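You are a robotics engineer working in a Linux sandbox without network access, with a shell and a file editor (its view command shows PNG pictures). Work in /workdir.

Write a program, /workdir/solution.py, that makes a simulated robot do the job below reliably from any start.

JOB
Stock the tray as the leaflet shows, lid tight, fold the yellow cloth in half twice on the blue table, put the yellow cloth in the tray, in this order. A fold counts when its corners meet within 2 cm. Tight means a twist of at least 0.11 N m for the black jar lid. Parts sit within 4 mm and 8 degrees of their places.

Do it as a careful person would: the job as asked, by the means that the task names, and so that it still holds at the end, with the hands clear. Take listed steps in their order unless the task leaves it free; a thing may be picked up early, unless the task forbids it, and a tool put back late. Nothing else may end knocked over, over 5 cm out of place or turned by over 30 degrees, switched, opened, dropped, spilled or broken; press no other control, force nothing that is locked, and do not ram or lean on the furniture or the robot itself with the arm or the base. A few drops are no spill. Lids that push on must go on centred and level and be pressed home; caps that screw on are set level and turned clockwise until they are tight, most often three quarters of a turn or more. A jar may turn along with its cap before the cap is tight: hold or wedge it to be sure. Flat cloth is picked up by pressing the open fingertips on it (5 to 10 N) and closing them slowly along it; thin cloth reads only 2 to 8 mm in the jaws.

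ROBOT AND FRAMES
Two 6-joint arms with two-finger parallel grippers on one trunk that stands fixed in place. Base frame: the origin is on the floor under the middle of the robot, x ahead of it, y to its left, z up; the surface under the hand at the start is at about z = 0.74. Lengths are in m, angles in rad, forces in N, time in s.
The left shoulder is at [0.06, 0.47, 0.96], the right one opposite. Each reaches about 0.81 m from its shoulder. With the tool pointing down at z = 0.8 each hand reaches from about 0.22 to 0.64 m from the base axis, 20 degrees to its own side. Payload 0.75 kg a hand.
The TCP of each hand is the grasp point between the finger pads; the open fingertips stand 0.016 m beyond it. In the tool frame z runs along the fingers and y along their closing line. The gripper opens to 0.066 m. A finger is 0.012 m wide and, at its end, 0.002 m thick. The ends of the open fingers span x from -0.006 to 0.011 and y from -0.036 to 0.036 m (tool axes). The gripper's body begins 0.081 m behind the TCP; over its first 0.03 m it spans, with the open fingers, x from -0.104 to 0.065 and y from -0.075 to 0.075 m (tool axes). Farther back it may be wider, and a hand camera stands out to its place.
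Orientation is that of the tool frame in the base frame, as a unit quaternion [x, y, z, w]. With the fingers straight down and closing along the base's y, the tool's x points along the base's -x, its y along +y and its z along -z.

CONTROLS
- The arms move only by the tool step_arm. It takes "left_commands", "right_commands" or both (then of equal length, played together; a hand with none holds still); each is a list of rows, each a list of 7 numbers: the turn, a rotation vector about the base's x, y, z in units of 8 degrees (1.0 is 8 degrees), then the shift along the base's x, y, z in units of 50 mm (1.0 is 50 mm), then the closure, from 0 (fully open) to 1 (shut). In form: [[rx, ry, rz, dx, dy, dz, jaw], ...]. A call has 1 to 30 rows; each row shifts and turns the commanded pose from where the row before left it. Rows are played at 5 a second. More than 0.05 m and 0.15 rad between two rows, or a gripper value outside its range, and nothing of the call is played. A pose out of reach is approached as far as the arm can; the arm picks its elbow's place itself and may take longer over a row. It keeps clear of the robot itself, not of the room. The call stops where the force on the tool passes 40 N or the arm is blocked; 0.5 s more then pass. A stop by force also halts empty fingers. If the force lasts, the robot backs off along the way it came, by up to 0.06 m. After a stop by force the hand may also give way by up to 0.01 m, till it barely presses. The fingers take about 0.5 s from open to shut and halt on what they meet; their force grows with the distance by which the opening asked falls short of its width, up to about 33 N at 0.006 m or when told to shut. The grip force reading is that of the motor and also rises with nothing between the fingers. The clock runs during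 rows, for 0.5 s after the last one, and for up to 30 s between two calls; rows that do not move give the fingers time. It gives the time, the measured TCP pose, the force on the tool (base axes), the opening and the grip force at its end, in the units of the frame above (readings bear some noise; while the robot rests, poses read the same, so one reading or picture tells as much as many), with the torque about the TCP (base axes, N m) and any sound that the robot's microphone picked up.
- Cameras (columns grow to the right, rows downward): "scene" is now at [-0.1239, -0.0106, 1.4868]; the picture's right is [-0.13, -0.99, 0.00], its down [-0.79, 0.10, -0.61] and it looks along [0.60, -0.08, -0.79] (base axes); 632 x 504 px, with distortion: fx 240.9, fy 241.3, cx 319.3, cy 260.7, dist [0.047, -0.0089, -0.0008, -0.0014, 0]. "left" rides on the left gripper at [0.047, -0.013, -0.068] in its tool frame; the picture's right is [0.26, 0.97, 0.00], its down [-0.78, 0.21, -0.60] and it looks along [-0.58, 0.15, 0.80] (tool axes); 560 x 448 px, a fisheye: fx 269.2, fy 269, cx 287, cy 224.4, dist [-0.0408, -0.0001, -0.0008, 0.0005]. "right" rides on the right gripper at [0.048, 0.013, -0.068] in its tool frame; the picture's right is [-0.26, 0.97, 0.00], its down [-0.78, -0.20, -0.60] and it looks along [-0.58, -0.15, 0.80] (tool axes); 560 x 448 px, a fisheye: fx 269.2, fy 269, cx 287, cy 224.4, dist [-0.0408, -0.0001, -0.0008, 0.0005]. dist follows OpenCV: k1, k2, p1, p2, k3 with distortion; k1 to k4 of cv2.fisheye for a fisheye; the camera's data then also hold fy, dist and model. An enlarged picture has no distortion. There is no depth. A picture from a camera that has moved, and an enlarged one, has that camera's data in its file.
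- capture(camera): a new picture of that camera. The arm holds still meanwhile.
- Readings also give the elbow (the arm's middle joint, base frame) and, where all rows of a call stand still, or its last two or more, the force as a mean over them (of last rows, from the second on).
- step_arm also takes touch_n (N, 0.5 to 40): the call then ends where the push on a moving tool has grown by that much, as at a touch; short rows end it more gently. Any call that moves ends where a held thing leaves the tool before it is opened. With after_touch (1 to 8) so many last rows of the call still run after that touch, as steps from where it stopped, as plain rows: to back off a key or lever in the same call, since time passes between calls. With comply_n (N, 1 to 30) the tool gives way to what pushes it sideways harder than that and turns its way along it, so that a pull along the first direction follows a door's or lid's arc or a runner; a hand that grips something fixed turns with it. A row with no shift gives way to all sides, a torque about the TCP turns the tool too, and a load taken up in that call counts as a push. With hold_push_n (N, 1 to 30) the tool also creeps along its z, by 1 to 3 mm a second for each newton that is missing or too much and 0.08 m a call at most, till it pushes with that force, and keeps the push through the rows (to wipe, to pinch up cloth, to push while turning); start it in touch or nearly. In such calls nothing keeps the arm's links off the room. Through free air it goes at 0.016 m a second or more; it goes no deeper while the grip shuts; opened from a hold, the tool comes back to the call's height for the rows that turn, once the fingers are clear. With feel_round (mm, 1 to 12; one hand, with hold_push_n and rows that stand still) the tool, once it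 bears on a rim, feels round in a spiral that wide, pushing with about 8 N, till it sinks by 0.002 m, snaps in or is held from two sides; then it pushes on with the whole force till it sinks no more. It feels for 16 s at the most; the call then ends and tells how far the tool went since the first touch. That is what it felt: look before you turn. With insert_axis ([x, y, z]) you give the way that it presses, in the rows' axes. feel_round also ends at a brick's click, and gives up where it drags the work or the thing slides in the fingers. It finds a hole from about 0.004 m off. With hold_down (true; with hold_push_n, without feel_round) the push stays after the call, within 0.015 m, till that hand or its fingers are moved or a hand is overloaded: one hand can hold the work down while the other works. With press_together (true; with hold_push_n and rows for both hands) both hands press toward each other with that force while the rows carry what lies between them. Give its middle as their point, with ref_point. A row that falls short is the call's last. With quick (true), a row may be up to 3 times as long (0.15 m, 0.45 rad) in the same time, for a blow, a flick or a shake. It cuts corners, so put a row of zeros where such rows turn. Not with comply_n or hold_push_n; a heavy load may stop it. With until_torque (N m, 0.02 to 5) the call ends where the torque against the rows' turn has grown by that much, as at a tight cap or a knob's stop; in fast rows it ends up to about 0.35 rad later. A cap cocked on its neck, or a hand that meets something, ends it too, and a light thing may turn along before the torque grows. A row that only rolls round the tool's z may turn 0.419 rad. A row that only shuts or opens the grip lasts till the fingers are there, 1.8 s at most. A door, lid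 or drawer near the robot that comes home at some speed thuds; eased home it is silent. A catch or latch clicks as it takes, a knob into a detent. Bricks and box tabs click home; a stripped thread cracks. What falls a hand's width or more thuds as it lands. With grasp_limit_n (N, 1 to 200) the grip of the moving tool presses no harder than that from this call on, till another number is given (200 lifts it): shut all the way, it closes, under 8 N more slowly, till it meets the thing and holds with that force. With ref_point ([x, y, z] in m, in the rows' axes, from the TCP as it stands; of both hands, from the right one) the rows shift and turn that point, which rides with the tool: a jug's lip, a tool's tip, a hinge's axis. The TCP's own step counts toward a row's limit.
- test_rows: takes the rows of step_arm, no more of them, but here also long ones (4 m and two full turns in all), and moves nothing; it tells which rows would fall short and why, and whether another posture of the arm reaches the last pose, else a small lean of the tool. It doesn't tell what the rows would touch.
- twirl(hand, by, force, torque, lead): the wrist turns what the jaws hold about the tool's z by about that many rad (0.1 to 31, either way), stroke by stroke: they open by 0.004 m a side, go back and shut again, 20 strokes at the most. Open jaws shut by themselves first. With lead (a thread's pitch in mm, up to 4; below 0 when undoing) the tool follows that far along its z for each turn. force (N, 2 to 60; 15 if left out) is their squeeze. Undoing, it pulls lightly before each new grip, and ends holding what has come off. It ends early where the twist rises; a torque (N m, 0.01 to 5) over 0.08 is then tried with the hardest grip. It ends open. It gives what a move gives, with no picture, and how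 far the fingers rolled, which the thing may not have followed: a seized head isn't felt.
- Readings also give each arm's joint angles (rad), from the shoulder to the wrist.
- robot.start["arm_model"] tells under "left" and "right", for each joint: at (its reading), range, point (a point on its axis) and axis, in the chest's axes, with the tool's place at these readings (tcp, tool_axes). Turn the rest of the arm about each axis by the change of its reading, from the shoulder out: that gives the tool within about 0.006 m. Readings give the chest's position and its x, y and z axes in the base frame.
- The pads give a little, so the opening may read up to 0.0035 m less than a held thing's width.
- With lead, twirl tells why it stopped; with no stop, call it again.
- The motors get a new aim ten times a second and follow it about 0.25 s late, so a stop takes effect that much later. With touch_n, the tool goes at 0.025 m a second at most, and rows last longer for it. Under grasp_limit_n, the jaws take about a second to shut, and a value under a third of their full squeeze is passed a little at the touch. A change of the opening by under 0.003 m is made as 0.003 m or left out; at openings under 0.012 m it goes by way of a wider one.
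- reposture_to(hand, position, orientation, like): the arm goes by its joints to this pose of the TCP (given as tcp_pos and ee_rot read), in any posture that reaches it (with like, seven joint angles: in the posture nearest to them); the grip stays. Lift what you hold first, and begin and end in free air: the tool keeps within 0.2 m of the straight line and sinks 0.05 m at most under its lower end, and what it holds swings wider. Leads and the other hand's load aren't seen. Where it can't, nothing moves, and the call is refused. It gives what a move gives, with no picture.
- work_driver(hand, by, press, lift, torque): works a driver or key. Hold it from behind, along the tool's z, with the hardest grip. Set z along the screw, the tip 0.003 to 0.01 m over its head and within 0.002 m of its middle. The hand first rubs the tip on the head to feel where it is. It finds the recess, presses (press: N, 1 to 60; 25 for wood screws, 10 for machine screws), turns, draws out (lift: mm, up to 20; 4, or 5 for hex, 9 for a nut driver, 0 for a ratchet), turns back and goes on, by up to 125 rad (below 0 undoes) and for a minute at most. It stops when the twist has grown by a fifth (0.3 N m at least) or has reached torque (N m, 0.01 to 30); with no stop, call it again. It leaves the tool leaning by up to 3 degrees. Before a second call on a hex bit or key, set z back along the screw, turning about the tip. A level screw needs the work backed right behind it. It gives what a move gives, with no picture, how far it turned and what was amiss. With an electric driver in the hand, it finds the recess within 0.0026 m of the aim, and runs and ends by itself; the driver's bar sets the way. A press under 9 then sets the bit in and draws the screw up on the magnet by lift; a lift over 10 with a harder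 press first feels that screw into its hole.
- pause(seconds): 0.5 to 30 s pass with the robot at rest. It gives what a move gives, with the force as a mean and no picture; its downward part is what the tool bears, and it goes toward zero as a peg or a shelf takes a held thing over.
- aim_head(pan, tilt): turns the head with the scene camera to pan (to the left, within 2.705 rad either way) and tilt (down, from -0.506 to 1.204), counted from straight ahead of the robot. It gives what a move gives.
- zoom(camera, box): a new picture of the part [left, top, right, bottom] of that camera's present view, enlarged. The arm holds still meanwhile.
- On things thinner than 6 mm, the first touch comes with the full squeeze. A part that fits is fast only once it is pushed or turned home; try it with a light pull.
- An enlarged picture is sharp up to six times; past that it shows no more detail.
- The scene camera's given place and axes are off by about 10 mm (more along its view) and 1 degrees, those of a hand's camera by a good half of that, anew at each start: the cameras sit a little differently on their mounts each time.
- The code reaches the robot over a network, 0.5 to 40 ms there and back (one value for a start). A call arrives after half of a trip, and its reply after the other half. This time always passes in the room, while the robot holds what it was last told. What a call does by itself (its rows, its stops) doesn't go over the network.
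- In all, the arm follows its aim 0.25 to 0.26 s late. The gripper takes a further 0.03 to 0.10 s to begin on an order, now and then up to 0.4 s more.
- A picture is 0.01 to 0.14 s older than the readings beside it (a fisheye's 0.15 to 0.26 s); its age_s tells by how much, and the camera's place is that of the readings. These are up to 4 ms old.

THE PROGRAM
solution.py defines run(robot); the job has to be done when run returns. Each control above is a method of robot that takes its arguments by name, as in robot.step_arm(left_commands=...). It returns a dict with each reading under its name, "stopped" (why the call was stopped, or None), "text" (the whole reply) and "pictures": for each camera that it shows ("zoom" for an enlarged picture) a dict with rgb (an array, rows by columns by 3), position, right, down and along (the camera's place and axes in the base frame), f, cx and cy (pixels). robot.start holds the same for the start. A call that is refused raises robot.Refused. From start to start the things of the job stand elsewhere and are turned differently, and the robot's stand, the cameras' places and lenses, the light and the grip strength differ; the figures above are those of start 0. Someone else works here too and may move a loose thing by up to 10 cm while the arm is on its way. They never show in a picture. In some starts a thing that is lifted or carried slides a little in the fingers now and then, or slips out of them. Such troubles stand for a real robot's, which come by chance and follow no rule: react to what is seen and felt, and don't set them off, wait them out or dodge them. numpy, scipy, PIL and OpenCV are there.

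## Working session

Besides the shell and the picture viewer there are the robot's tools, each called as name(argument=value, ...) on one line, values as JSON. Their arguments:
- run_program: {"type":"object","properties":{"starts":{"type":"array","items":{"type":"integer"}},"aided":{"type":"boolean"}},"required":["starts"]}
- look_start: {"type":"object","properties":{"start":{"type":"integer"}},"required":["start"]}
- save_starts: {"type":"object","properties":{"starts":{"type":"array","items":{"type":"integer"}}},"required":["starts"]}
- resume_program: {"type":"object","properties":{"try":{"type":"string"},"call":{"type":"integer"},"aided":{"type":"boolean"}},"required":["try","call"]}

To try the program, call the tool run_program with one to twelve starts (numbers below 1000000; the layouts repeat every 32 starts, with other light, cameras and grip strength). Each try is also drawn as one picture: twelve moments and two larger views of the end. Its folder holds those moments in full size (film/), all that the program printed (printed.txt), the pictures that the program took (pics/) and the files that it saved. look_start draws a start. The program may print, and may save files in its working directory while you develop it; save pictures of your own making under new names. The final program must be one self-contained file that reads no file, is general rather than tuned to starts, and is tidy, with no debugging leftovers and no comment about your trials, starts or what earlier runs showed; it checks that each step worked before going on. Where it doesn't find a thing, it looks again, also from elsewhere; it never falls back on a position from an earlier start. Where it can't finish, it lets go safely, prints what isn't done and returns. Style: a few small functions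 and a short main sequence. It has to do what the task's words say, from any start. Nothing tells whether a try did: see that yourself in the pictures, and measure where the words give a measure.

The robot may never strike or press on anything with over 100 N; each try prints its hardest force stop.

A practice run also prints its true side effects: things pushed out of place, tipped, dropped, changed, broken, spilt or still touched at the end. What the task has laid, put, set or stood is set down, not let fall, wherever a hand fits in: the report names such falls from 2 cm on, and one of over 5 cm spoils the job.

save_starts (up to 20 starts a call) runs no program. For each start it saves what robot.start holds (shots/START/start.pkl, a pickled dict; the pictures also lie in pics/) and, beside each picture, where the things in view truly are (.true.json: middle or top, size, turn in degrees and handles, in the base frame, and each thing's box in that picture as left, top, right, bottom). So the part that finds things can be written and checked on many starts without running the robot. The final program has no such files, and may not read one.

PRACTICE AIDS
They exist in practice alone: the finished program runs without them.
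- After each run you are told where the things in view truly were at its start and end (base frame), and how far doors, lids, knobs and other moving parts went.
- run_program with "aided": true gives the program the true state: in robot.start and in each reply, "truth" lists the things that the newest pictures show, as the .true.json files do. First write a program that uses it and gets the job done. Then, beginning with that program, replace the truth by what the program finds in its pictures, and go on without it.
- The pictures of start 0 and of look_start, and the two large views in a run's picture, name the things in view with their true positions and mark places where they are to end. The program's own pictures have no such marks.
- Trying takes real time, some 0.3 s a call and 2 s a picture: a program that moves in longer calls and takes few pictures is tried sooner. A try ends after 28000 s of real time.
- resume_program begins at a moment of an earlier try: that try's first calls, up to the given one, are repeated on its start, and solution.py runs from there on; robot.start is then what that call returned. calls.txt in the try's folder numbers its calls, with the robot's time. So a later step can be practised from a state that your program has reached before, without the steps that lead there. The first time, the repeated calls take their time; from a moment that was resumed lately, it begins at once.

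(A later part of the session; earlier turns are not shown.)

```bash
cd /workdir; cat src/10_geometry.py src/20_view.py src/30_arm.py
```

```text
from collections import namedtuple
from functools import cached_property

import cv2
import numpy as np
from scipy.spatial import ConvexHull, cKDTree
from scipy.spatial.transform import Rotation

TABLE = 0.74  # height of the table top; the arms are calibrated against it
UP = np.array([0.0, 0.0, 1.0])


class Trouble(Exception):
    """A step could not be done."""


# ---------------------------------------------------------------- geometry

def unit(v):
    v = np.asarray(v, float)
    return v / (np.linalg.norm(v, axis=-1, keepdims=True) + 1e-12)


def length(v):
    return np.linalg.norm(v, axis=-1)


def frame(at=(0, 0, 0), turn=(0, 0, 0)):
    """4 x 4 pose from a place and a rotation vector."""
    pose = np.eye(4)
    pose[:3, :3] = cv2.Rodrigues(np.array(turn, float))[0]
    pose[:3, 3] = at
    return pose


def turn_of(pose):
    return Rotation.from_matrix(pose[:3, :3]).as_rotvec()


def apply(pose, points):
    return np.asarray(points, float) @ pose[:3, :3].T + pose[:3, 3]


def inv(pose):
    return np.linalg.inv(pose)


def shifted(pose, by):
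    return frame(by) @ pose


def raised(pose, by):
    return shifted(pose, by * UP)


def nudged(pose, x):
    """The pose shifted by x[:3] and turned about its own origin by x[3:], in base axes."""
    return frame(pose[:3, 3] + x[:3], x[3:]) @ frame(-pose[:3, 3]) @ pose


def gap(start, end):
    """The nudge that takes start to end."""
    return np.r_[end[:3, 3] - start[:3, 3], turn_of(end @ inv(start))]


def tool(at, heading=0.0, lean=0.0):
    """Tool pose whose fingers point down, leaning by `lean` towards `heading` (degrees)."""
    return frame(at, np.radians(heading) * UP) @ frame(turn=(0, np.radians(180 - lean), 0))


def bearing(v):
    return np.degrees(np.arctan2(v[1], v[0]))


def towards(degrees):
    return np.array([np.cos(np.radians(degrees)), np.sin(np.radians(degrees)), 0.0])


def wrapped(degrees):
    return (degrees + 180) % 360 - 180


def solve(residual, x, spread, rounds=3, tolerance=np.inf):
    """Robust Gauss-Newton with a zero-mean prior; gives the solution and its information."""
    x, spread = np.array(x, float), np.asarray(spread, float)
    for _ in range(rounds):
        r = residual(x)
        slope = np.stack([(residual(x + d) - r) / 1e-4 for d in np.diag(spread * 1e-4)], 1)
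        weighted = slope.T / (1 + (r / tolerance) ** 2)
        information = weighted @ slope + np.eye(len(x))
        x -= spread * np.linalg.solve(information, weighted @ r + x / spread)
    return x, information / np.outer(spread, spread)


# ---------------------------------------------------------------- pictures

COLOURS = {"table": (90, 130, 165), "white": (190, 203, 198), "balm": (220, 240, 125), "green": (67, 135, 93),
           "lime": (95, 215, 102), "brown": (56, 53, 55), "label": (38, 87, 170), "orange": (190, 114, 67),
           "wood": (92, 61, 48), "black": (51, 55, 58), "cloth": (205, 180, 75)}


def stated_pose(picture):
    pose = frame(picture["position"])
    axes = np.array([picture["right"], picture["down"], picture["along"]]).T
    pose[:3, :3] = Rotation.from_matrix(axes).as_matrix()
    return pose


class View:
    """A picture together with the corrected pose of its camera."""

    def __init__(self, picture, correction, hand=None, width=0.0):
        self.picture, self.hand, self.width = picture, hand, width
        self.rgb = np.asarray(picture["rgb"], np.float32)
        self.smooth = blur(self.rgb, 0.9)
        self.pose = correction @ stated_pose(picture)
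        self.eye, self.maps = self.pose[:3, 3], {}

    @cached_property
    def plain(self):
        """The picture in a standard light, going by the colour that the blue table shows."""
        pixels = self.project(plane_grid((0.3, -0.4), (0.7, 0.45), 0.005, TABLE))
        rgb = sample(self.smooth, pixels)[self.contains(pixels)]
        blueness = rgb[:, 2] / (rgb[:, 0] + 10)
        table = rgb[blueness > max(0.85 * np.percentile(np.r_[blueness, 0], 90), 1)]
        return np.float32(self.smooth * COLOURS["table"] / np.median(table, 0)) if len(table) > 30 else self.smooth

    def likeness(self, name):
        """How much each pixel looks like a colour, from 0 to 1."""
        if name not in self.maps:
            have, want = self.plain + 15, np.add(COLOURS[name], 15)
            tint = length(have / have.sum(-1, keepdims=True) - want / want.sum())
            shade = np.log(have.sum(-1) / want.sum())
            self.maps[name] = np.float32(np.exp(-(tint / 0.08) ** 2 - (shade / 0.8) ** 2))
        return self.maps[name]

    def project(self, points):
        p = self.picture
        x, y, z = np.moveaxis((np.asarray(points, float) - self.eye) @ self.pose[:3, :3], -1, 0)
        k = p.get("dist")
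        if p.get("model") == "fisheye":
            r = np.hypot(x, y) + 1e-12
            angle = np.arctan2(r, z)
            scale = angle * np.polyval([k[3], k[2], k[1], k[0], 1], angle ** 2) / r
            a, b = x * scale, y * scale
        else:
            a, b = x / np.maximum(z, 1e-3), y / np.maximum(z, 1e-3)
            if k is not None:
                r2 = np.minimum(a * a + b * b, 3.0)
                scale = np.polyval([k[4], k[1], k[0], 1], r2)
                a, b = (a * scale + 2 * k[2] * a * b + k[3] * (r2 + 2 * a * a),
                        b * scale + 2 * k[3] * a * b + k[2] * (r2 + 2 * b * b))
        return np.stack([p["cx"] + p["f"] * a, p["cy"] + p.get("fy", p["f"]) * b], -1)

    def contains(self, pixels):
        size = np.array(self.rgb.shape[1::-1])
        inside = np.all((pixels > 2) & (pixels < size - 3), axis=-1)
        if self.picture.get("model") == "fisheye":
            inside &= length(pixels - size / 2) < 0.49 * size[0]
        return inside

    def hidden(self, points):
        """Which of these points lie behind the fingers of the hand that goes with this view."""
        if self.hand is None:
            return np.zeros(np.shape(points)[:-1], bool)
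        points, eye = apply(inv(self.hand), points), apply(inv(self.hand), self.eye)
        ray = unit(points - eye)[..., None, :]
        near = np.maximum(-ray @ eye - 0.075, 0.03)
        steps = np.minimum(near + np.arange(0, 0.11, 0.004), length(points - eye)[..., None])
        return hand_distance(eye + ray * steps[..., None], self.width).min(-1) < 0.0015


def sample(image, pixels):
    """Bilinear values of an image at an array of pixel positions."""
    count = pixels[..., 0].size
    flat = np.zeros((-count % 1024 + count, 2), np.float32)
    flat[:count] = pixels.reshape(-1, 2)
    values = cv2.remap(image, flat.reshape(-1, 1024, 2), None, cv2.INTER_LINEAR, borderMode=cv2.BORDER_REPLICATE)
    return values.reshape(len(flat), -1)[:count].reshape(pixels.shape[:-1] + image.shape[2:])


def blur(image, sigma):
    return cv2.GaussianBlur(np.asarray(image, np.float32), (0, 0), sigma)


def largest(mask):
    """The largest patch of a mask, without specks and threads."""
    count, labels, stats, _ = cv2.connectedComponentsWithStats(cv2.morphologyEx(np.uint8(mask), cv2.MORPH_OPEN, np.ones((3, 3))))
    return np.uint8(labels == 1 + stats[1:, cv2.CC_STAT_AREA].argmax() if count > 1 else labels)


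def plane_grid(low, high, step, z):
    xs, ys = (np.arange(a, b, step) for a, b in zip(low, high))
    return np.stack(np.meshgrid(xs, ys, [z], indexing="ij"), -1)[:, :, 0]


def edge_pixels(view, edges, pose):
    """Picture positions and inward normals of a shape's edge points."""
    points, along, inward = edges[:3]
    at, ahead, inside = (view.project(apply(pose, points + 1e-4 * d)) for d in (0, along, inward))
    normal = unit((ahead - at)[:, ::-1] * [1, -1])
    return at, normal * np.sign(((inside - at) * normal).sum(1))[:, None]


def find_edges(view, shape, pose, reach):
    """For each edge point of the shape, the best matching picture edge within `reach` pixels."""
    edges = shape.edges(apply(inv(pose), view.eye), reach)
    at, normal = edge_pixels(view, edges, pose)
    steps = np.arange(-reach - 1, reach + 1.01, 0.5)
    strength = shape.contrast(sample(view.smooth, at[:, None] + steps[:, None] * normal[:, None]), edges, reach)
    steps = steps[1:-1]
    best = (strength * np.exp(-0.3 * (steps / reach) ** 2)).argmax(1)
    inner = np.clip(best, 1, len(steps) - 2)
    before, peak, after = (strength[np.arange(len(at)), inner + d] for d in (-1, 0, 1))
    offset = steps[inner] + 0.5 * np.clip((after - before) / np.maximum(2 * (2 * peak - before - after), 1e-3), -1, 1)
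    seen = view.contains(at) & ~view.hidden(apply(pose, edges[0]))
    found = seen & (best == inner) & (peak > 4)
    targets = at + (offset - edges[3])[:, None] * normal
    return edges[0][found], targets[found], normal[found], seen.sum()


def fit_shape(views, shape, place, spread, x=None, reaches=(8, 5, 3, 2)):
    """Fit x so that the shape at the poses place(x), one for each view, lies on the pictures' edges.

    Gives x and, for each view, the share of the shape's visible edges that match.
    """
    x = np.zeros(len(spread)) if x is None else x
    for reach in reaches:
        matches = [find_edges(view, shape, pose, reach) for view, pose in zip(views, place(x))]

        def misses(x):
            return [((view.project(apply(pose, points)) - targets) * normals).sum(1)
                    for view, pose, (points, targets, normals, _) in zip(views, place(x), matches)]

        noise = max(1.0, reach / 2)
        x = solve(lambda x: np.concatenate(misses(x)) / noise, x, spread, 3, 0.5)[0]
    return x, np.array([(np.abs(miss) < 1.2).sum() / max(match[3], 30) for miss, match in zip(misses(x), matches)])


# ---------------------------------------------------------------- arms

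OPEN = 0.066
WRIST, REACH = (0, 0, -0.2), 0.594  # the wrist in tool axes, and how far from the shoulder it may go
PINCH, TIPS = np.array([0.002, 0, 0.01]), np.array([0.002, 0, 0.016])  # in tool axes: where the fingers hold, and end
BODY = np.array([(-0.12, 0, -0.081), (0.068, 0, -0.058), (0, 0.078, -0.08), (0, -0.078, -0.08)])  # its corners
JOINTS = [0, 1, 3, 4, 5, 6]
SLACK = np.array([1.5, 13, 5, 2, 2.5, 1.5]) * 1e-3  # how far friction lets each joint trail its aim (rad)
STIFFNESS = np.array([60, 265, 227, 10, 37, 10])  # of each joint (N m/rad)
# spread of an arm's errors: joint zeros, place and turn of its base, place and turn of its camera
ARM_SPREAD = np.r_[0.03, 0.02, 0.02, 0.08, 0.04, 0.05, [0.004] * 3, [0.01] * 3, [0.006] * 3, [0.008] * 3]


def closure_for(width):
    return float(np.clip(1 - width / OPEN, 0, 1))


def hand_distance(points, width):
    """Rough distance of points (tool axes) from a gripper that is open by `width`."""
    x, y, z = np.moveaxis(points, -1, 0)
    y, back = np.abs(y), 0.016 - z
    out = y - width / 2

    def box(x0, x1, half, z0, z1):
        return np.max([x0 - x, x - x1, y - half, z0 - z, z - z1], 0)

    fingers = np.max([-back, back - 0.1, -out, 0.9 * (out - np.minimum(0.003 + 0.48 * back, 0.04)),
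                      -x - 0.006 - 0.2 * back, 0.9 * (x - np.minimum(0.007 + 0.45 * back, 0.035))], 0)
    return np.min([fingers, box(-0.035, 0.04, 0.078, -0.25, -0.08), box(0.035, 0.068, 0.028, -0.1, -0.058),
                   box(-0.12, 0, 0.026, -0.15, -0.081)], 0)


class Arm:
    """One arm: its calibrated kinematics and its moves. All poses are true poses, not readings."""

    def __init__(self, robot, side):
        self.robot, self.side = robot, side
        model = robot.start["arm_model"][side]
        chest = np.array(robot.start["chest position"])
        self.zero = np.array(model["at"])[JOINTS]
        self.pivots = np.array(model["point"])[JOINTS] + chest
        self.axes = unit(np.array(model["axis"])[JOINTS])
        self.home = frame(model["tcp"] + chest, Rotation.from_matrix(np.array(model["tool_axes"]).T).as_rotvec())
        self.shoulder = self.pivots[1]
        self.sign = np.sign(self.shoulder[1])
        self.limits = np.array(model["range"])[JOINTS] + [0.04, -0.04]
        self.limits[2, 0] = 0.6  # never quite stretched out
        self.error = np.zeros(len(ARM_SPREAD))
        self.camera = inv(self.read_pose(robot.start)) @ stated_pose(robot.start["pictures"][side])
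        self.reply, self.closure, self.drive, self.push = robot.start, 0.0, np.zeros(6), 0.0

    def read_pose(self, reply):
        return frame(reply[self.side + "_tcp_pos"], Rotation.from_quat(reply[self.side + "_ee_rot"]).as_rotvec())

    def chain(self, q):
        """Nominal tool pose and Jacobian at the joint angles q."""
        pose, pivots, axes = np.eye(4), [], []
        for pivot, axis, angle in zip(self.pivots, self.axes, q - self.zero):
            pivots.append(apply(pose, pivot))
            axes.append(pose[:3, :3] @ axis)
            link = frame(turn=axis * angle)
            link[:3, 3] = pivot - link[:3, :3] @ pivot
            pose = pose @ link
        pose = pose @ self.home
        return pose, np.vstack([np.cross(axes, pose[:3, 3] - np.array(pivots)).T, np.transpose(axes)])

    def base(self, error):
        return frame(self.shoulder + error[6:9], error[9:12]) @ frame(-self.shoulder)

    def correction(self, q, error):
        """What turns a pose read at the joint angles q into the true one."""
        return self.base(error) @ self.chain(q + error[:6])[0] @ inv(self.chain(q)[0])

    def camera_correction(self, q, error):
        read = self.chain(q)[0]
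        mount = nudged(self.camera, error[12:]) @ inv(self.camera)
        return self.correction(q, error) @ read @ mount @ inv(read)

    @property
    def q(self):
        return np.array(self.reply[self.side + "_joint angles"])[JOINTS]

    @property
    def pose(self):
        return self.correction(self.q, self.error) @ self.read_pose(self.reply)

    @property
    def width(self):
        return self.reply[self.side + "_grip_width"]

    @property
    def force(self):
        return np.array(self.reply[self.side + "_ft_force"])

    def pose_at(self, q):
        return self.base(self.error) @ self.chain(q + self.error[:6])[0]

    def joints_for(self, pose, q=None):
        """Joint readings at which the tool has this pose, searched from q, and whether it gets there."""
        pose = inv(self.base(self.error)) @ pose
        if q is None:
            wrist, sense = apply(pose, WRIST) - self.shoulder, self.axes[0, 2]
            elbow = 0.2 + 2 * np.arccos(min(length(wrist) / 0.606, 0.99))
            shoulder = 1.47 - elbow / 2 - np.arcsin(wrist[2] / length(wrist))
            q = np.array([np.radians(bearing(wrist)) * sense, shoulder, elbow, 0, 0, 0])
            q[3:] = Rotation.from_rotvec(turn_of(inv(self.chain(q)[0]) @ pose)).as_euler("ZYZ") * [sense, 1, sense]
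        else:
            q = q + self.error[:6]
        for _ in range(20):
            now, jacobian = self.chain(q)
            miss = gap(now, pose)
            if length(miss) < 1e-5:
                break
            step = np.linalg.solve(jacobian.T @ jacobian + 1e-5 * np.eye(6), jacobian.T @ miss)
            q = q + step * min(1, 0.4 / np.abs(step).max())
        return q - self.error[:6], length(miss) < 1e-3

    def stretch(self, pose):
        return length(apply(pose, WRIST) - self.shoulder)

    def strain(self, pose):
        """How awkward this pose is for the arm: 0 at ease, infinite out of reach."""
        if not 0.22 < self.stretch(pose) < REACH:
            return np.inf
        q, found = self.joints_for(pose)
        if not found or q[4] < 0.25 or np.any(q < self.limits[:, 0]) or np.any(q > self.limits[:, 1]):
            return np.inf
        return max(self.stretch(pose) - 0.55, 0) * 25 + max(0.6 - q[4], 0) * 3 + (q[3] / 2) ** 2 + (q[5] / 2.5) ** 2

    def within_reach(self, pose):
        out = apply(pose, WRIST) - self.shoulder
        level = length(out[:2])
        return shifted(pose, -np.r_[out[:2], 0] / level * max(level - np.sqrt((REACH - 0.002) ** 2 - out[2] ** 2), 0))

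    def swing(self, start, end):
        """Poses on the way from start to end when the joints turn evenly."""
        a, b = self.joints_for(start, self.q)[0], self.joints_for(end)[0]
        way = gap(start, end)
        count = int(max(length(way[:3]) / 0.04, np.abs(b - a).max() / 0.13, length(way[3:]) / 0.13)) + 1
        return [self.pose_at(a + (b - a) * k / count) for k in range(count + 1)]

    def aim(self, q):
        """The commanded pose that holds the joints at q against sag, friction and what the hand pushes down on."""
        sag = np.array([0, -0.012 - 0.016 * np.sin(q[1] + 0.2), -0.01, 0, 0.002, 0])
        bend = -self.push * self.chain(q)[1][2] / STIFFNESS if self.push else 0
        return self.chain(q + sag + bend + SLACK * self.drive)[0]

    def rows(self, poses, counts, push=0.0):
        """Rows that take the tool through these poses, with so many rows for each, pushing down with this force."""
        true, q, rows = self.pose, self.joints_for(self.pose, self.q)[0], []
        aim, self.push = self.aim(q), push
        for pose, count in zip(poses, counts):
            for k in range(1, count + 1):
                before, q = q, self.joints_for(nudged(true, gap(true, pose) * k / count), q)[0]
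                self.drive = np.where(np.abs(q - before) > 0.001, np.sign(q - before), self.drive)
                step, aim = gap(aim, self.aim(q)), self.aim(q)
                parts = int(max(length(step[:3]) / 0.049, length(step[3:]) / 0.145)) + 1
                rows += [np.r_[step[3:] / np.radians(8), step[:3] / 0.05] / parts] * parts
            true = pose
        return [[*map(float, row), self.closure] for row in rows]

    def counts(self, poses, speed):
        """How many rows each leg through the poses takes at this speed."""
        ways = [gap(start, end) for start, end in zip([self.pose, *poses], poses)]
        return [int(max(length(way[:3]) * 5, length(way[3:]) * 1.6) / speed) + 1 for way in ways]

    def play(self, rows, **options):
        return play_both({self: rows}, **options)

    def rest(self, count=1):
        return [[0.0] * 6 + [self.closure]] * count

    def move(self, *poses, speed=0.2, **options):
        """Go through the poses in straight lines; gives why the move was stopped, if it was."""
        stopped = self.play(self.rows(poses, self.counts(poses, speed)), **options)
        trace("move", self.side, np.round(poses[-1][:3, 3], 4), np.round(gap(poses[-1], self.pose) * ([1e3] * 3 + [57] * 3), 1), self.force, self.width, stopped or "")  #DEV
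        return stopped

    def lower(self, pose):
        """Go down to the pose in shrinking steps that correct sideways; gives whether nothing halted the hand."""
        stalls = 0
        while (height := self.pose[2, 3] - pose[2, 3]) > 0.0012 and stalls < 3:
            down, push = min(height, max(height / 2, 0.004), 0.015), self.force[2]
            stopped = self.move(raised(pose, height - down), speed=0.08)
            stalled = self.pose[2, 3] - pose[2, 3] > height - 0.3 * down
            stalls = 3 if stopped or stalled and self.force[2] > max(push, 0) + 10 else (stalls + 1) * stalled
        return height < 0.004

    def rise(self, height):
        """Come up off what the hand bears on: at first the arm only unbends."""
        start, back = self.pose, unit(self.give(UP))
        for _ in range(4):
            if self.pose[2, 3] < start[2, 3] + 0.001:
                self.move(shifted(self.pose, 0.009 * back), speed=0.1)
        self.move(raised(start, height), speed=0.1)

    def way(self, direction):
        """A true direction in the axes of the rows."""
        q = self.joints_for(shifted(self.pose, 0.005 * direction), self.q)[0]
        return unit(gap(self.chain(self.joints_for(self.pose, self.q)[0])[0], self.chain(q)[0])[:3])

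    def give(self, force):
        """How far beyond a thing the tool must be aimed to push on it with this force."""
        slopes = self.chain(self.q)[1][:3]
        return slopes @ (force @ slopes / STIFFNESS)

    def press(self, force, rows=None, **options):
        """Bear down with this force, at rest or through the rows; being soft, the arm is aimed aslant for it."""
        axis = self.way(-UP) if "feel_round" in options else unit(self.give(-UP))
        stopped = self.play(rows or self.rest(5), hold_push_n=force, insert_axis=axis.tolist(), **options)
        trace("press", self.side, np.round(self.pose[:3, 3], 4), self.force, self.reply[self.side + "_ft_torque"], self.width, (stopped or "")[:70])  #DEV
        self.drive[1] = 1
        return stopped

    def ease(self):
        """Take the push away again, without lifting."""
        for _ in range(4):
            if self.force[2] > 5:
                self.play([[0.0, 0.0, 0.0, *map(float, self.give(UP * min(self.force[2] - 2, 12)) / 0.05), self.closure]])

    def grip(self, width, wait=4, **options):
        self.closure = closure_for(width)
        self.play(self.rest(wait), **options)
        return self.width

    def look(self, box=None):
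        self.play(self.rest())
        q = self.q
        if box is None:
            picture = self.robot.capture(camera=self.side)["pictures"][self.side]
        else:
            picture = self.robot.zoom(camera=self.side, box=box)["pictures"]["zoom"]
        view = View(picture, self.camera_correction(q, self.error), self.pose, self.width)
        view.q = q
        return view


def play_both(rows, **options):
    """Play each arm's rows at once; gives why they were stopped, if they were."""
    most = max(map(len, rows.values()))
    for i in range(0, most, 30):
        reply = next(iter(rows)).robot.step_arm(**options, **{
            arm.side + "_commands": (rows[arm] + arm.rest(most))[i:min(i + 30, most)] for arm in rows})
        for arm in rows:
            arm.reply = reply
        if reply["stopped"]:
            break
    return reply["stopped"]


def together(paths, speed=0.2, **options):
    """Take both hands through their poses at once; `paths` gives equally many for each arm."""
    counts = np.max([arm.counts(poses, speed) for arm, poses in paths.items()], 0)
    stopped = play_both({arm: arm.rows(poses, counts) for arm, poses in paths.items()}, **options)
    for arm, poses in paths.items(): trace("move2", arm.side, np.round(poses[-1][:3, 3], 4), np.round(gap(poses[-1], arm.pose) * ([1e3] * 3 + [57] * 3), 1), arm.force, arm.width, stopped or "")  #DEV
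    return stopped
```

```bash
cd /workdir; cat src/60_bench.py; cat dev/harness.py; cat build.py; ls runs | tail -30; ls dev
```

```text
# ---------------------------------------------------------------- the bench: calibration and map

LEAFLET_UP = np.array([0.55, 0, 1])  # the slope of the leaflet's face
TRUNK = (0.175, 0.835)  # x of the front and z of the top of the deck between the arms


def looking(wrist, target, heading):
    """Tool pose with the wrist at a given place and the hand camera turned to the target."""
    pose = tool(wrist, heading)
    for _ in range(3):
        have, want = pose[:3, :3] @ unit((-0.35, 0, 0.94)), unit(target - apply(pose, (0.047, 0, 0.132)))
        pose = nudged(pose, np.r_[0, 0, 0, np.cross(have, want)])
    return pose @ frame((0, 0, 0.2))


class Bench:
    """The robot at its table: both arms, the head camera and the tray, in one calibrated frame."""

    # wrist places and headings from which each hand camera looks at the tray to calibrate its arm
    SIGHTS = {"right": [((0.23, -0.40, 1.12), 10), ((0.23, -0.16, 1.04), 10), ((0.23, -0.16, 1.04), 90),
                        ((0.50, -0.18, 1.06), 90), ((0.50, -0.18, 1.11), -60), ((0.51, -0.40, 1.06), -30)],
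              "left": [((0.30, 0.20, 1.14), 10), ((0.21, -0.05, 1.06), 10), ((0.21, -0.06, 1.02), -95),
                       ((0.39, 0.02, 1.06), -125), ((0.46, 0.10, 1.06), 10), ((0.48, 0.20, 1.06), -40)]}

    def __init__(self, robot):
        self.robot = robot
        self.left, self.right = self.arms = Arm(robot, "left"), Arm(robot, "right")
        self.head, self.correction, self.tray = None, np.eye(4), None
        self.bounds, self.desk, self.leaflet, self.heap = None, None, None, np.zeros((0, 3))
        self.parts = make_parts()
        self.loose = list(self.parts)

    def park(self, *arms):
        """Take the hands up and aside, out of the head camera's way."""
        for arm in arms or self.arms:
            home = tool((0.3, 0.45 * arm.sign, 1.06))
            if length(gap(arm.pose, home)) > 0.05:
                arm.move(raised(arm.pose, max(TABLE + 0.17 - arm.pose[2, 3], 0)), home, speed=0.24)

    def look(self, centre=None, radius=0.1):
        """A head picture: the whole view, or enlarged to a ball of this radius."""
        if centre is None:
            self.head = self.robot.capture(camera="scene")["pictures"]["scene"]
            return View(self.head, self.correction)
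        whole = View(self.head, self.correction)
        size = np.array(whole.rgb.shape[1::-1])
        depth = (centre - whole.eye) @ whole.pose[:3, 2]
        half = size * np.clip(self.head["f"] * radius / depth / size[1], 1 / 14, 0.49)
        middle = np.clip(whole.project(centre), half, size - half)
        box = [int(round(v)) for v in np.r_[middle - half, middle + half]]
        return View(self.robot.zoom(camera="scene", box=box)["pictures"]["zoom"], self.correction)

    def find_tray(self):
        """Find the tray, and by it the true pose of the head camera over the table."""
        for pan, tilt in ((0.0, 0.88), (-0.35, 0.8), (0.35, 0.95)):
            self.robot.aim_head(pan=pan, tilt=tilt)
            self.tray = Tray(rough_tray(self.look()))
            view = self.look(self.tray.pose[:3, 3], 0.19)
            x, share = fit_shape([view], self.tray, lambda x: [view.pose @ inv(nudged(view.pose, x)) @ self.tray.pose],
                                 [0.03] * 6, reaches=(24, 12, 8, 5, 3, 2))
            trace("head", np.round(x * ([1e3] * 3 + [57] * 3), 1), share)  #DEV
            if share[0] > 0.5:
                self.correction = nudged(view.pose, x) @ inv(view.pose)
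                return
        raise Trouble("the tray was not found")

    def track_tray(self):
        """Follow the tray if it has been moved; gives the picture of it."""
        for attempt in range(2):
            start = rough_tray(self.look()) if attempt else self.tray.pose
            view = self.look(start[:3, 3], 0.19)
            x, share = fit_shape([view], self.tray, lambda x: [nudged(start, np.r_[x[:2], 0, 0, 0, x[2]])],
                                 [0.02, 0.02, 0.05], reaches=(12, 8, 5, 3, 2))
            move = nudged(start, np.r_[x[:2], 0, 0, 0, x[2]]) @ inv(self.tray.pose)
            trace("tray", share, np.round(x * 1000, 1))  #DEV
            if share[0] > 0.45:
                if length(apply(move, self.tray.hole("stick")) - self.tray.hole("stick")) > 0.002:
                    self.move_tray(move)
                break
        return view

    def move_tray(self, move):
        for thing in [self.tray] + [part for part in self.parts if part not in self.loose]:
            thing.pose = move @ thing.pose

    def calibrate(self):
        """Fit the arms' errors and the tray's place to hand pictures of the tray."""
        views, first = [], self.tray.pose
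        for arm in self.arms:
            for wrist, heading in self.SIGHTS[arm.side]:
                arm.move(looking(wrist, apply(first, (0.03, 0, 0.02)), heading), speed=0.24)
                views.append((arm, arm.look()))
            self.park(arm)
        self.fit(views)

    def fit(self, views):
        first = self.tray.pose

        def parts(x):
            return {self.left: x[:18], self.right: x[18:36]}, nudged(first, np.r_[x[36:38], 0, 0, 0, x[38]])

        def place(x):
            errors, tray = parts(x)
            return [inv(arm.camera_correction(view.q, errors[arm])) @ tray for arm, view in views]

        x, shares = fit_shape([view for _, view in views], self.tray, place, np.r_[ARM_SPREAD, ARM_SPREAD, 0.02, 0.02, 0.03],
                              reaches=(45, 30, 20, 12, 8, 5, 3, 2))
        errors, self.tray.pose = parts(x)
        self.left.error, self.right.error = errors[self.left], errors[self.right]
        self.correction = self.tray.pose @ inv(first) @ self.correction
        trace("calibrated", np.round(shares, 2), self.tray.pose[:3, 3], np.degrees(turn_of(self.tray.pose)))  #DEV
        for arm in self.arms: trace(arm.side, np.round(np.degrees(arm.error[:6]), 2), np.round(arm.error[6:] * 1000, 1))  #DEV
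        if np.median(shares.reshape(2, -1), 1).min() < 0.55:
            raise Trouble("the hand cameras could not make out the tray")

    def map_table(self):
        """Find the blue table's bounds and the face of the leaflet that stands on it."""
        view, grid = self.look(), plane_grid((0.1, -0.8), (1.1, 0.8), 0.005, TABLE)
        pixels = view.project(grid)
        blue = (sample(view.likeness("table"), pixels) > 0.3) & view.contains(pixels)
        blue = grid[largest(blue) > 0]
        self.bounds = ConvexHull(blue[:, :2]).equations
        along = frame(turn=np.radians(wrapped(4 * cv2.minAreaRect(np.float32(blue[:, :2]))[2]) / 4) * UP)
        self.desk = along @ frame((np.percentile(apply(inv(along), blue)[:, 0], 0.5), 0, TABLE))
        trace("desk", self.desk[:3, 3], np.degrees(turn_of(self.desk)[2]))  #DEV
        view = self.look(apply(self.tray.pose, (0.2, 0.2, 0.05)), 0.25)
        places = plane_grid(*apply(self.tray.pose, [(0.1, 0, 0), (0.3, 0.5, 0)])[:, :2], 0.005, TABLE).reshape(-1, 3)
        white, along = view.likeness("white"), np.linspace(0.01, 0.1, 8)[:, None]
        face = np.r_[along * (0, -2, 0) + 0.006 * LEAFLET_UP, along * LEAFLET_UP + (0, -0.006, 0)]
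        beside = np.r_[along * (0, -2, 0) - (0.008, 0, 0), along * LEAFLET_UP + (0, 0.008, 0)]
        best = (-np.inf, None)
        for turn in (frame(turn=np.radians(yaw) * UP) for yaw in range(-12, 13, 2)):
            on, off = (sample(white, view.project(places[:, None] + apply(turn, p))).mean(1) for p in (face, beside))
            best = max(best, ((on - off).max(), shifted(turn, places[(on - off).argmax()])), key=lambda b: b[0])
        trace("leaflet", best[0], best[1][:3, 3], np.degrees(turn_of(best[1])[2]))  #DEV
        self.leaflet = apply(best[1], [(0, -y, 0) + z * LEAFLET_UP for y in np.linspace(0, 0.42, 29)
                                       for z in np.linspace(0, 0.265, 20)])

    def on_table(self, points, margin=0.0):
        return (np.asarray(points)[..., :2] @ self.bounds[:, :2].T + self.bounds[:, 2]).max(-1) < -margin

    def spot(self, x, y, z=0.0):
        """The place x behind the table's near edge, y to the left of the tray and z over the table."""
        return apply(self.desk, (x, y + apply(inv(self.desk), self.tray.surface(0.02))[:, 1].max(), z))

    def table_places(self, step, margin=0.0):
        """Places on the table that the tray and the leaflet leave free."""
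        places = plane_grid((0.15, -0.6), (0.85, 0.7), step, TABLE).reshape(-1, 3)
        places = places[self.on_table(places, margin) & ~self.tray.covers(places, margin)]
        return places[cKDTree(self.leaflet[:, :2]).query(places[:, :2])[0] > 0.012 + margin]

    def overlook(self):
        """Pictures of the table and the tray, the head's first, each with the places to search in it."""
        self.park()
        tray_view = self.track_tray()
        on_table, on_tray = self.table_places(0.004, 0.004), self.tray.surface(0.004)
        yield self.look(apply(self.tray.pose, (0.05, 0.33, 0.02)), 0.36), on_table
        yield tray_view, on_tray[on_tray[:, 2] < TABLE + 0.01]
        yield tray_view, on_tray[on_tray[:, 2] > TABLE + 0.01]
        for arm, y in ((self.left, 0.4), (self.right, 0.15), (self.left, 0.2)):
            target = apply(self.tray.pose, (0, y, 0))
            self.travel(arm, looking(target + 0.38 * UP + 0.12 * unit(arm.shoulder - target), target,
                                     bearing(target - arm.shoulder)))
            view = arm.look()
            self.park(arm)
            yield view, on_table

    def survey(self, wanted, distrust=False):
        """Map the cloth and the loose parts anew, looking from elsewhere too until the wanted part is found."""
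        for i, (view, places) in enumerate(self.overlook()):
            if i == 0:
                grid = plane_grid((0.15, -0.6), (0.85, 0.7), 0.01, TABLE + 0.01)
                cloth = (sample(view.likeness("cloth"), view.project(grid)) > 0.3) & self.on_table(grid)
                depth = cv2.distanceTransform(largest(cloth & ~self.tray.covers(grid, 0.03)), cv2.DIST_L2, 3)
                self.heap = (grid + np.minimum(0.012 * depth, 0.055)[..., None] * UP)[depth > 0]
            for part in self.loose if i == 0 else [wanted]:
                pose = part.search(view, places)
                part.pose = part.pose if pose is None and (i or part is not wanted) else pose
            if wanted.pose is not None and (i or not distrust):
                return
        if wanted.pose is None:
            raise Trouble(f"the {wanted.name} was not found")

    def obstacles(self, but=None):
        parts = [apply(part.pose, part.surface()[0]) for part in self.parts if part is not but and part.pose is not None]
        return np.concatenate([self.tray.surface(), self.leaflet, self.heap, *parts])

    def travel(self, arm, goal, load=None):
        """Go to the goal over whatever is in the way. `load` is a carried part and its pose in the tool."""
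        things = self.obstacles(load and load[0])
        tree = cKDTree(things)
        carried = apply(load[1], load[0].surface(0.01)[0]) if load else np.zeros((1, 3))
        start, level = arm.pose, max(arm.pose[2, 3], goal[2, 3])
        for lift in np.arange(0, 0.25, 0.02):
            ends = [arm.within_reach(raised(pose, level + lift - pose[2, 3])) for pose in (start, goal)]
            way = arm.swing(*ends)
            if all(clearance(pose, arm.width, things) > 0.015 and tree.query(apply(pose, carried))[0].min() > 0.022
                   and pose[2, 3] > level - 0.02 for pose in way):
                break
        return arm.move(*way, goal, speed=0.24)


def clearance(pose, width, things):
    """How far the hand is from these points, and its body from the table and the robot's trunk."""
    x, _, z = apply(pose, BODY).T
    body = min(z.min() - TABLE, np.maximum(x - TRUNK[0], z - TRUNK[1]).min()) - 0.008
    return min(hand_distance(apply(inv(pose), things), width).min(), body)


import pickle, time, os, sys, traceback
np.set_printoptions(precision=4, suppress=True, linewidth=200)
REC = None
def trace(*a):
    if REC: REC.log(*a)
    elif os.environ.get('TRACE'): print(*a)
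def keep(name, thing):
    if REC: pickle.dump(thing, open(f'{REC.n:04d}_{name}.pkl', 'wb'))
def draw(name, image):
    if REC: cv2.imwrite(f'{REC.n:04d}_{name}.png', np.uint8(np.clip(image, 0, 255))[..., ::-1])
def truth(name):
    return REC.truth.get(name)
class Rec:
    def __init__(s, robot):
        global REC
        REC = s; s.truth = {}
        s._r = robot; s.Refused = robot.Refused; s.start = robot.start; s.n = 0; s.t0 = time.time()
        s.f = open('log.pkl', 'wb'); s.txt = open('log.txt', 'w'); s._dump('start', {}, robot.start); s.last = robot.start
    def _dump(s, name, kw, r):
        q = {k: v for k, v in r.items() if k != 'pictures'}
        q['pictures'] = {k: {a: b for a, b in v.items() if a != 'rgb'} for k, v in r.get('pictures', {}).items()}
        for k, v in r.get('pictures', {}).items(): cv2.imwrite(f'p{s.n:04d}_{k}.png', np.asarray(v['rgb'])[..., ::-1], [cv2.IMWRITE_PNG_COMPRESSION, 1])
        for t in r.get('truth', None) or []: s.truth[t['name']] = t
        pickle.dump((s.n, name, kw, q), s.f); s.f.flush()
    def log(s, *a):
        print(f'[{s.n} t={s.last.get("time", 0):.0f}]', *a, file=s.txt, flush=True)
    def __getattr__(s, name):
        fn = getattr(s._r, name)
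        def call(**kw):
            r = fn(**kw); s.n += 1; s._dump(name, kw, r)
            if 'time' in r: s.last = r
            return r
        return call

def checkpoint(b, name):
    import copy
    robot = b.robot; b.robot = None
    for a in b.arms: a.robot = None; a.reply = {k: v for k, v in a.reply.items() if k != 'pictures'}
    head = b.head; b.head = dict(head, rgb=np.zeros(np.shape(head['rgb']), np.uint8))
    import zlib
    plain = lambda o: dict(o.__dict__)
    state = dict(plain(b), arms=None, left=plain(b.left), right=plain(b.right), tray=b.tray.pose, parts=[p.pose for p in b.parts], loose=[p.name for p in b.loose], truth=REC.truth)
    open(f'{REC.n:04d}_{name}.state', 'wb').write(zlib.compress(pickle.dumps(state)))
    b.robot = robot; b.head = head
    for a in b.arms: a.robot = robot
def restore(robot, blob):
    import zlib, base64
    state = pickle.loads(zlib.decompress(base64.b64decode(blob) if isinstance(blob, str) else blob))
    b = Bench.__new__(Bench); b.__dict__.update(state); b.robot = robot
    if REC: REC.truth = {**state['truth'], **REC.truth}
    for side in ('left', 'right'):
        a = Arm.__new__(Arm); a.push = 0.0; a.__dict__.update(state[side]); a.robot = robot; setattr(b, side, a)
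    b.arms = (b.left, b.right); b.tray = Tray(state['tray']); b.parts = make_parts()
    for p, pose in zip(b.parts, state['parts']): p.pose = pose
    b.loose = [p for p in b.parts if p.name in state['loose']]
    return b
def report(*names):
    for n in names or ('white tester jar','black jar lid','tester spray','orange roll-on','massage stick','wooden tray'):
        t=truth(n)
        if t: trace('truth',{k:v for k,v in t.items() if k not in('box','size','foot_top_z')})
def cloth_truth(arm=None):
    t=truth('yellow cloth')
    if not t: return None
    return np.array(t['own_corners']).round(3).tolist(), t['lies_open']
def gaps():
    c=np.array(truth('yellow cloth')['own_corners']); return [round(1000*length(c[i]-c[j])) for i,j in ((0,1),(1,2),(2,3),(3,0),(0,2),(1,3))]
def snap(b,name,outline=None):
    if not REC: return
    if outline and name=='spread': v=outline.view
    elif name=='end': v=b.look(apply(b.tray.pose,(-0.03,0,0)),0.13)
    elif name in('fold1','fold2','turned','patted'): v=b.look(outline.centre,0.16 if name in('fold1','turned') else 0.11)
    else: v=b.look(b.spot(0.18,0.1 if name!='hang' else -0.1,0.08 if name in('hang','lay') else 0),0.3 if name=='lay' else 0.22)
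    t=truth('yellow cloth')
    if name=='spread' and b.robot.last['time']>VARIANT.get('limit',380): raise b.robot.Refused('practice time is up')
    trace('snap',name,cloth_truth(),gaps(),[(a.side,fingertips(a).round(3),a.width) for a in b.arms if holding(a)])
    img=np.uint8(v.rgb).copy(); px=lambda p:tuple(int(round(u)) for u in v.project(p))
    if outline and name=='spread':
        for p in outline.points[::4]: cv2.circle(img,px(p),0,(255,0,255),-1)
        for tip in outline.tips():
            cv2.circle(img,px(tip.at),4,(255,0,0) if tip.doubt<1.5 else (0,0,0),1); cv2.putText(img,f'{tip.doubt:.1f}',px(tip.at-unit(tip.sides.sum(0))*0.015),0,0.5,(255,255,255),1,cv2.LINE_AA)
    for k,c in enumerate(t['own_corners'] if t else []):
        cv2.circle(img,px(c),2,(0,255,0),-1); cv2.putText(img,f'{k}',px(np.add(c,(-0.015,0.0,0))),0,0.55,(0,255,0),1,cv2.LINE_AA)
    cv2.putText(img,f'{REC.n} {name} {t["lies_open"]} {[g for g in gaps() if g<100] if name not in ("spread","lay") else ""}',(3,20),0,0.7,(255,255,255),2,cv2.LINE_AA)
    draw('snap',img)
def clear_table(b):
    NAMES=dict(zip('jar lid spray roll-on stick'.split(),('white tester jar','black jar lid','tester spray','orange roll-on','massage stick')))
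    for again in range(3):
        try: b.survey(b.loose[0])
        except Trouble: pass
        missed=[]
        for part in sorted([p for p in b.loose if p.pose is not None],key=lambda p:-p.height*(p.pose[2,2]>0.5)):
            things=b.obstacles(part)
            c,arm,hand=min(((effort(a,h,opening(part),things)+abs(l)/15,a,h) for a in b.arms for l,h in holds(part,part.pose)[::2]),key=lambda c:c[0])
            if c==np.inf: missed.append(part); continue
            other=b.left if arm is b.right else b.right; b.park(other)
            arm.closure=1-opening(part,0.025)/OPEN
            b.travel(arm,arm.within_reach(raised(hand,0.07))); arm.move(raised(hand,0.02),hand)
            if arm.grip(0,3)<0.006: missed.append(part); arm.move(arm.within_reach(raised(hand,0.12))); continue
            arm.move(arm.within_reach(raised(hand,0.12)),tool((b.desk[0,3]-0.045,0.15*arm.sign,0.87),bearing(-hand[:3,0])),speed=0.24)
            if arm.width<0.006: missed.append(part)
            arm.grip(OPEN,2)
            part.pose=None
        for p in missed: p.pose=None
        b.loose=missed
        if not missed: break
    b.loose=[]; b.heap=np.zeros((0,3))
def resumed(robot):
    t,call,closure,blob=min(STATES,key=lambda s:abs(s[0]-robot.start['time']))
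    robot=Rec(robot); robot.n=call; b=restore(robot,blob)
    for a in b.arms: a.reply=robot.start; a.closure=closure.get(a.side,a.closure)
    return b
"""joins src/*.py; `python3 build.py` gives the final program, `python3 build.py exp/x.py` a practice program"""
import sys,glob,re
text=''.join(open(f).read() for f in sorted(glob.glob('/workdir/src/*.py')))
if len(sys.argv)>1:
    text+='\n\n'+open('/workdir/dev/harness.py').read()+'\n\n'+open(sys.argv[1]).read()
    if len(sys.argv)>2:
        import base64,pickle
        states=[]
        for a in sys.argv[2:]:
            folder,calls=a.split(':'); calls=[int(c) for c in calls.split(',')]
            for call in calls:
                st=[f for f in sorted(glob.glob(f'/workdir/runs/{folder}/*.state')) if int(f.split('/')[-1][:4])<=call][-1]
                f=open(f'/workdir/runs/{folder}/log.pkl','rb'); closure={}
                while True:
                    try: n,name,kw,q=pickle.load(f)
                    except EOFError: break
                    if n>call: break
                    for side in('left','right'):
                        if side+'_commands' in kw: closure[side]=kw[side+'_commands'][-1][6]
                    if 'time' in q: t=q['time']
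                states.append((t,call,closure,base64.b64encode(open(st,'rb').read()).decode()))
        text+='\nSTATES=%r\n'%states
    open('/workdir/solution.py','w').write(text)
    open('/workdir/dev/sol.py','w').write(text)
else:
    text=''.join(l for l in text.splitlines(True) if not l.rstrip().endswith('#DEV')).rstrip()+'\n'
    open('/workdir/solution.py','w').write(text)
compile(text,'solution.py','exec')
042_start132
042_start133
042_start134
042_start135
042_start136
042_start142
043_start163
043_start171
043_start172
043_start175
043_start176
043_start177
043_start178
043_start180
043_start181
043_start184
043_start185
043_start186
044_start194
044_start196
044_start197
044_start200
044_start202
044_start204
044_start206
044_start27
044_start28
044_start29
044_start30
044_start31
__pycache__
access.py
apart.py
bear.py
bite.py
brief.py
cal1.pkl
cal12.pkl
cal8.pkl
calib1.py
calib2.py
calib3.py
calib4.py
call.py
chk85.py
chk86.py
chk87.py
chk88.py
chk89.py
chk90.py
clothview.py
corner1.py
deck.py
design.py
dummy.py
edgefit.py
ends.py
f2.py
f2pics.py
f3.py
f4.py
f41.py
f5.py
f6.py
f7.py
farend.py
find.py
find2.py
find3.py
flats.py
fric.py
fric2.py
fric3.py
fric4.py
g.pkl
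grips.py
h43.py
h44.py
h44b.py
harness.py
held.py
held2.py
held3.py
history.py
k44.py
kink.py
lab.py
landing.py
lays.py
lids.py
mont.py
n1.py
n1b.py
n2.py
old80.txt
old80d.txt
old80e.txt
old80f.txt
old85.txt
old85b.txt
old85c.txt
old85d.txt
old85e.txt
old85f.txt
old85g.txt
p2.py
pairs.py
pinches.py
pinchstats.py
plan.py
planall.py
prepinch.py
prof.py
prof2.py
rel.py
replay.py
seat2.py
second.py
shear.py
smoke.py
smoke_h.py
sn44.py
snapn.py
snaps.py
sol.py
spotstats.py
st.py
stocks.py
t.py
tails.py
tipcrops.py
tipdata.py
tops.json
traygeo.py
traymove.py
twist.py
walk.py
wall.py
```

```bash
cd /workdir; cat dev/replay.py; echo ------; cat dev/f7.py; echo ------; cat dev/st.py; echo -----; cat dev/f41.py
```

```text
import sys; sys.path.insert(0,'/workdir/dev')
import numpy as np, pickle, cv2, glob, os
import sol
from sol import *
def load(run):
    out=[]
    with open(f'{run}/log.pkl','rb') as f:
        while True:
            try: out.append(pickle.load(f))
            except EOFError: return out
def withpics(run,entry):
    n,name,kw,r=entry; r=dict(r); r['pictures']={k:dict(v,rgb=cv2.imread(f'{run}/p{n:04d}_{k}.png')[...,::-1].copy()) for k,v in r['pictures'].items()}
    return r
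class Replay:
    """gives back the logged replies in order, whatever is asked"""
    class Refused(Exception): pass
    def __init__(s,run):
        s.run=run; s.log=load(run); s.start=withpics(run,s.log[0]); s.n=0
    def __getattr__(s,name):
        def call(**kw):
            while True:
                s.n+=1
                if s.log[s.n][1]==name or name=='step_arm': break
            if s.log[s.n][1]!=name: s.n-=1; return s.last
            r=withpics(s.run,s.log[s.n])
            if name=='step_arm':
                while s.log[s.n+1][1]=='step_arm' and False: s.n+=1
                s.last=r
            return r
        return call
def truths(log):
    t={}
    for n,name,kw,r in log:
        for x in r.get('truth') or []: t[x['name']]=x
    return t
def dots(view,pts,col=(255,0,0),scale=2,img=None):
    if img is None: img=cv2.resize(np.uint8(view.rgb),None,fx=scale,fy=scale,interpolation=cv2.INTER_CUBIC)
    for u in (view.project(pts).reshape(-1,2)+0.5)*scale-0.5:
        if abs(u).max()<1e4: cv2.circle(img,(int(u[0]*16),int(u[1]*16)),16,col,-1,cv2.LINE_AA,4)
    return img
def save(name,*imgs,cols=None):
    cols=cols or len(imgs); h=max(i.shape[0] for i in imgs); w=max(i.shape[1] for i in imgs); rows=-(-len(imgs)//cols)
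    out=np.zeros((h*rows,w*cols,3),np.uint8)
    for k,i in enumerate(imgs):
        i=np.uint8(np.clip(i,0,255)); i=i if i.ndim==3 else np.dstack([i]*3)
        out[k//cols*h:k//cols*h+i.shape[0],k%cols*w:k%cols*w+i.shape[1]]=i
    cv2.imwrite(name,out[...,::-1])
def hand_views(run,side,arm,upto=10**9):
    log=load(run); out=[]; last=log[0][3]
    for e in log[1:]:
        if e[0]>upto: break
        if e[1]=='step_arm': last=e[3]
        if e[1] in('capture','zoom') and e[2]['camera']==side:
            arm.reply=last; p=list(withpics(run,e)['pictures'].values())[0]
            v=View(p,arm.camera_correction(arm.q,arm.error),arm.pose,arm.width); v.q=arm.q; v.n=e[0]; out.append(v)
    return out
def recal(run,upto=44):
    rb=Replay(run); b=Bench(rb)
    rb.n=[e[0] for e in rb.log if e[1]=='aim_head'][0]-1
    b.find_tray()
    views=[(a,v) for a in b.arms for v in hand_views(run,a.side,a,upto)[:6]]
    b.fit(views); b.views=views
    return b
------
from n2 import *
v=lambda x:('%4d%4d%4d'%tuple(np.round(x)))
for run in sys.argv[1:]:
  for f in sorted(glob.glob(f'runs/{run}_start*/log.txt')):
    T=re.sub(r'.*\] aim .*\n','',open(f).read()); open('/tmp/l.txt','w').write(T); S=snaps('/tmp/l.txt'); N=[s[0] for s in S]
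    for k1 in [i for i,x in enumerate(N) if x=='fold1']:
      last=lambda n,b=None:S[max(i for i,x in enumerate(N[:b]) if x==n)]
      lay=last('lay',k1)[1]; o=np.argsort(lay[:,0]); b=o[:2][np.argsort(-lay[o[:2],1])]; m=o[2:][np.argsort(-lay[o[2:],1])]
      c=S[k1][1]; h=last('held',k1); n=N[:k1].count('spread')
      print(f.split('/')[1].replace('_start',' ').ljust(8),'steps %2d'%n,'base w %d z %2d %2d'%(np.linalg.norm((c[b[0]]-c[b[1]])[:2]),c[b[0],2]-740,c[b[1],2]-740),'moving w %d'%np.linalg.norm((c[m[0]]-c[m[1]])[:2]),'||',v(c[m[0]]-c[b[0]]),v(c[m[1]]-c[b[1]]),'|| held-tip',v(h[1][m[0]]-h[2]['left']),v(h[1][m[1]]-h[2]['right']),'|| fin',v(c[m[0]]-h[2]['left']),v(c[m[1]]-h[2]['right']),'span %d'%np.linalg.norm(h[2]['left']-h[2]['right']))
------
from n2 import *
rows=[]
for run in sys.argv[1:]:
  for f in sorted(glob.glob(f'runs/{run}_start*/log.txt')):
    S=snaps(f); N=[s[0] for s in S]
    if 'end' not in N or 'stow1' not in N: continue
    last=lambda n:S[max(i for i,x in enumerate(N) if x==n)]
    a,b,c=(last(n)[1] for n in('fold2','stow1','end'))
    o=np.argsort(a[:,2]); a,b,c=a[o],b[o],c[o]
    d1=(b-a)[:,0]; d2=-(c-c[0])[:,1]-(b-b[0])[:,0]; lat=(c-c[0])[:,0]-(b-b[0])[:,1]
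    print(f.split('/')[1],'pinch dx',d1.round(),'carry',d2.round(),'lat',lat.round(),'z',(a[:,2]-740).round(),(c[:,2]-746).round())
-----
from n2 import *
for run in sys.argv[1:]:
  for f in sorted(glob.glob(f'runs/{run}_start*/log.txt')):
    S=snaps(f); N=[s[0] for s in S]
    if 'end' not in N: continue
    last=lambda n:S[max(i for i,x in enumerate(N) if x==n)]
    P=[(i,j) for i in range(4) for j in range(i)]
    c=last('fold1')[1]; p=sorted(P,key=lambda p:np.linalg.norm(c[p[0]]-c[p[1]]))[:2]
    print(f.split('/')[1],'fold1',(worst(c,p,2),worst(c,p,3)),[(worst(last(n)[1],P,2),worst(last(n)[1],P,3)) for n in('fold2','end')],np.sort(last('fold2')[1][:,2]-740).round())
```

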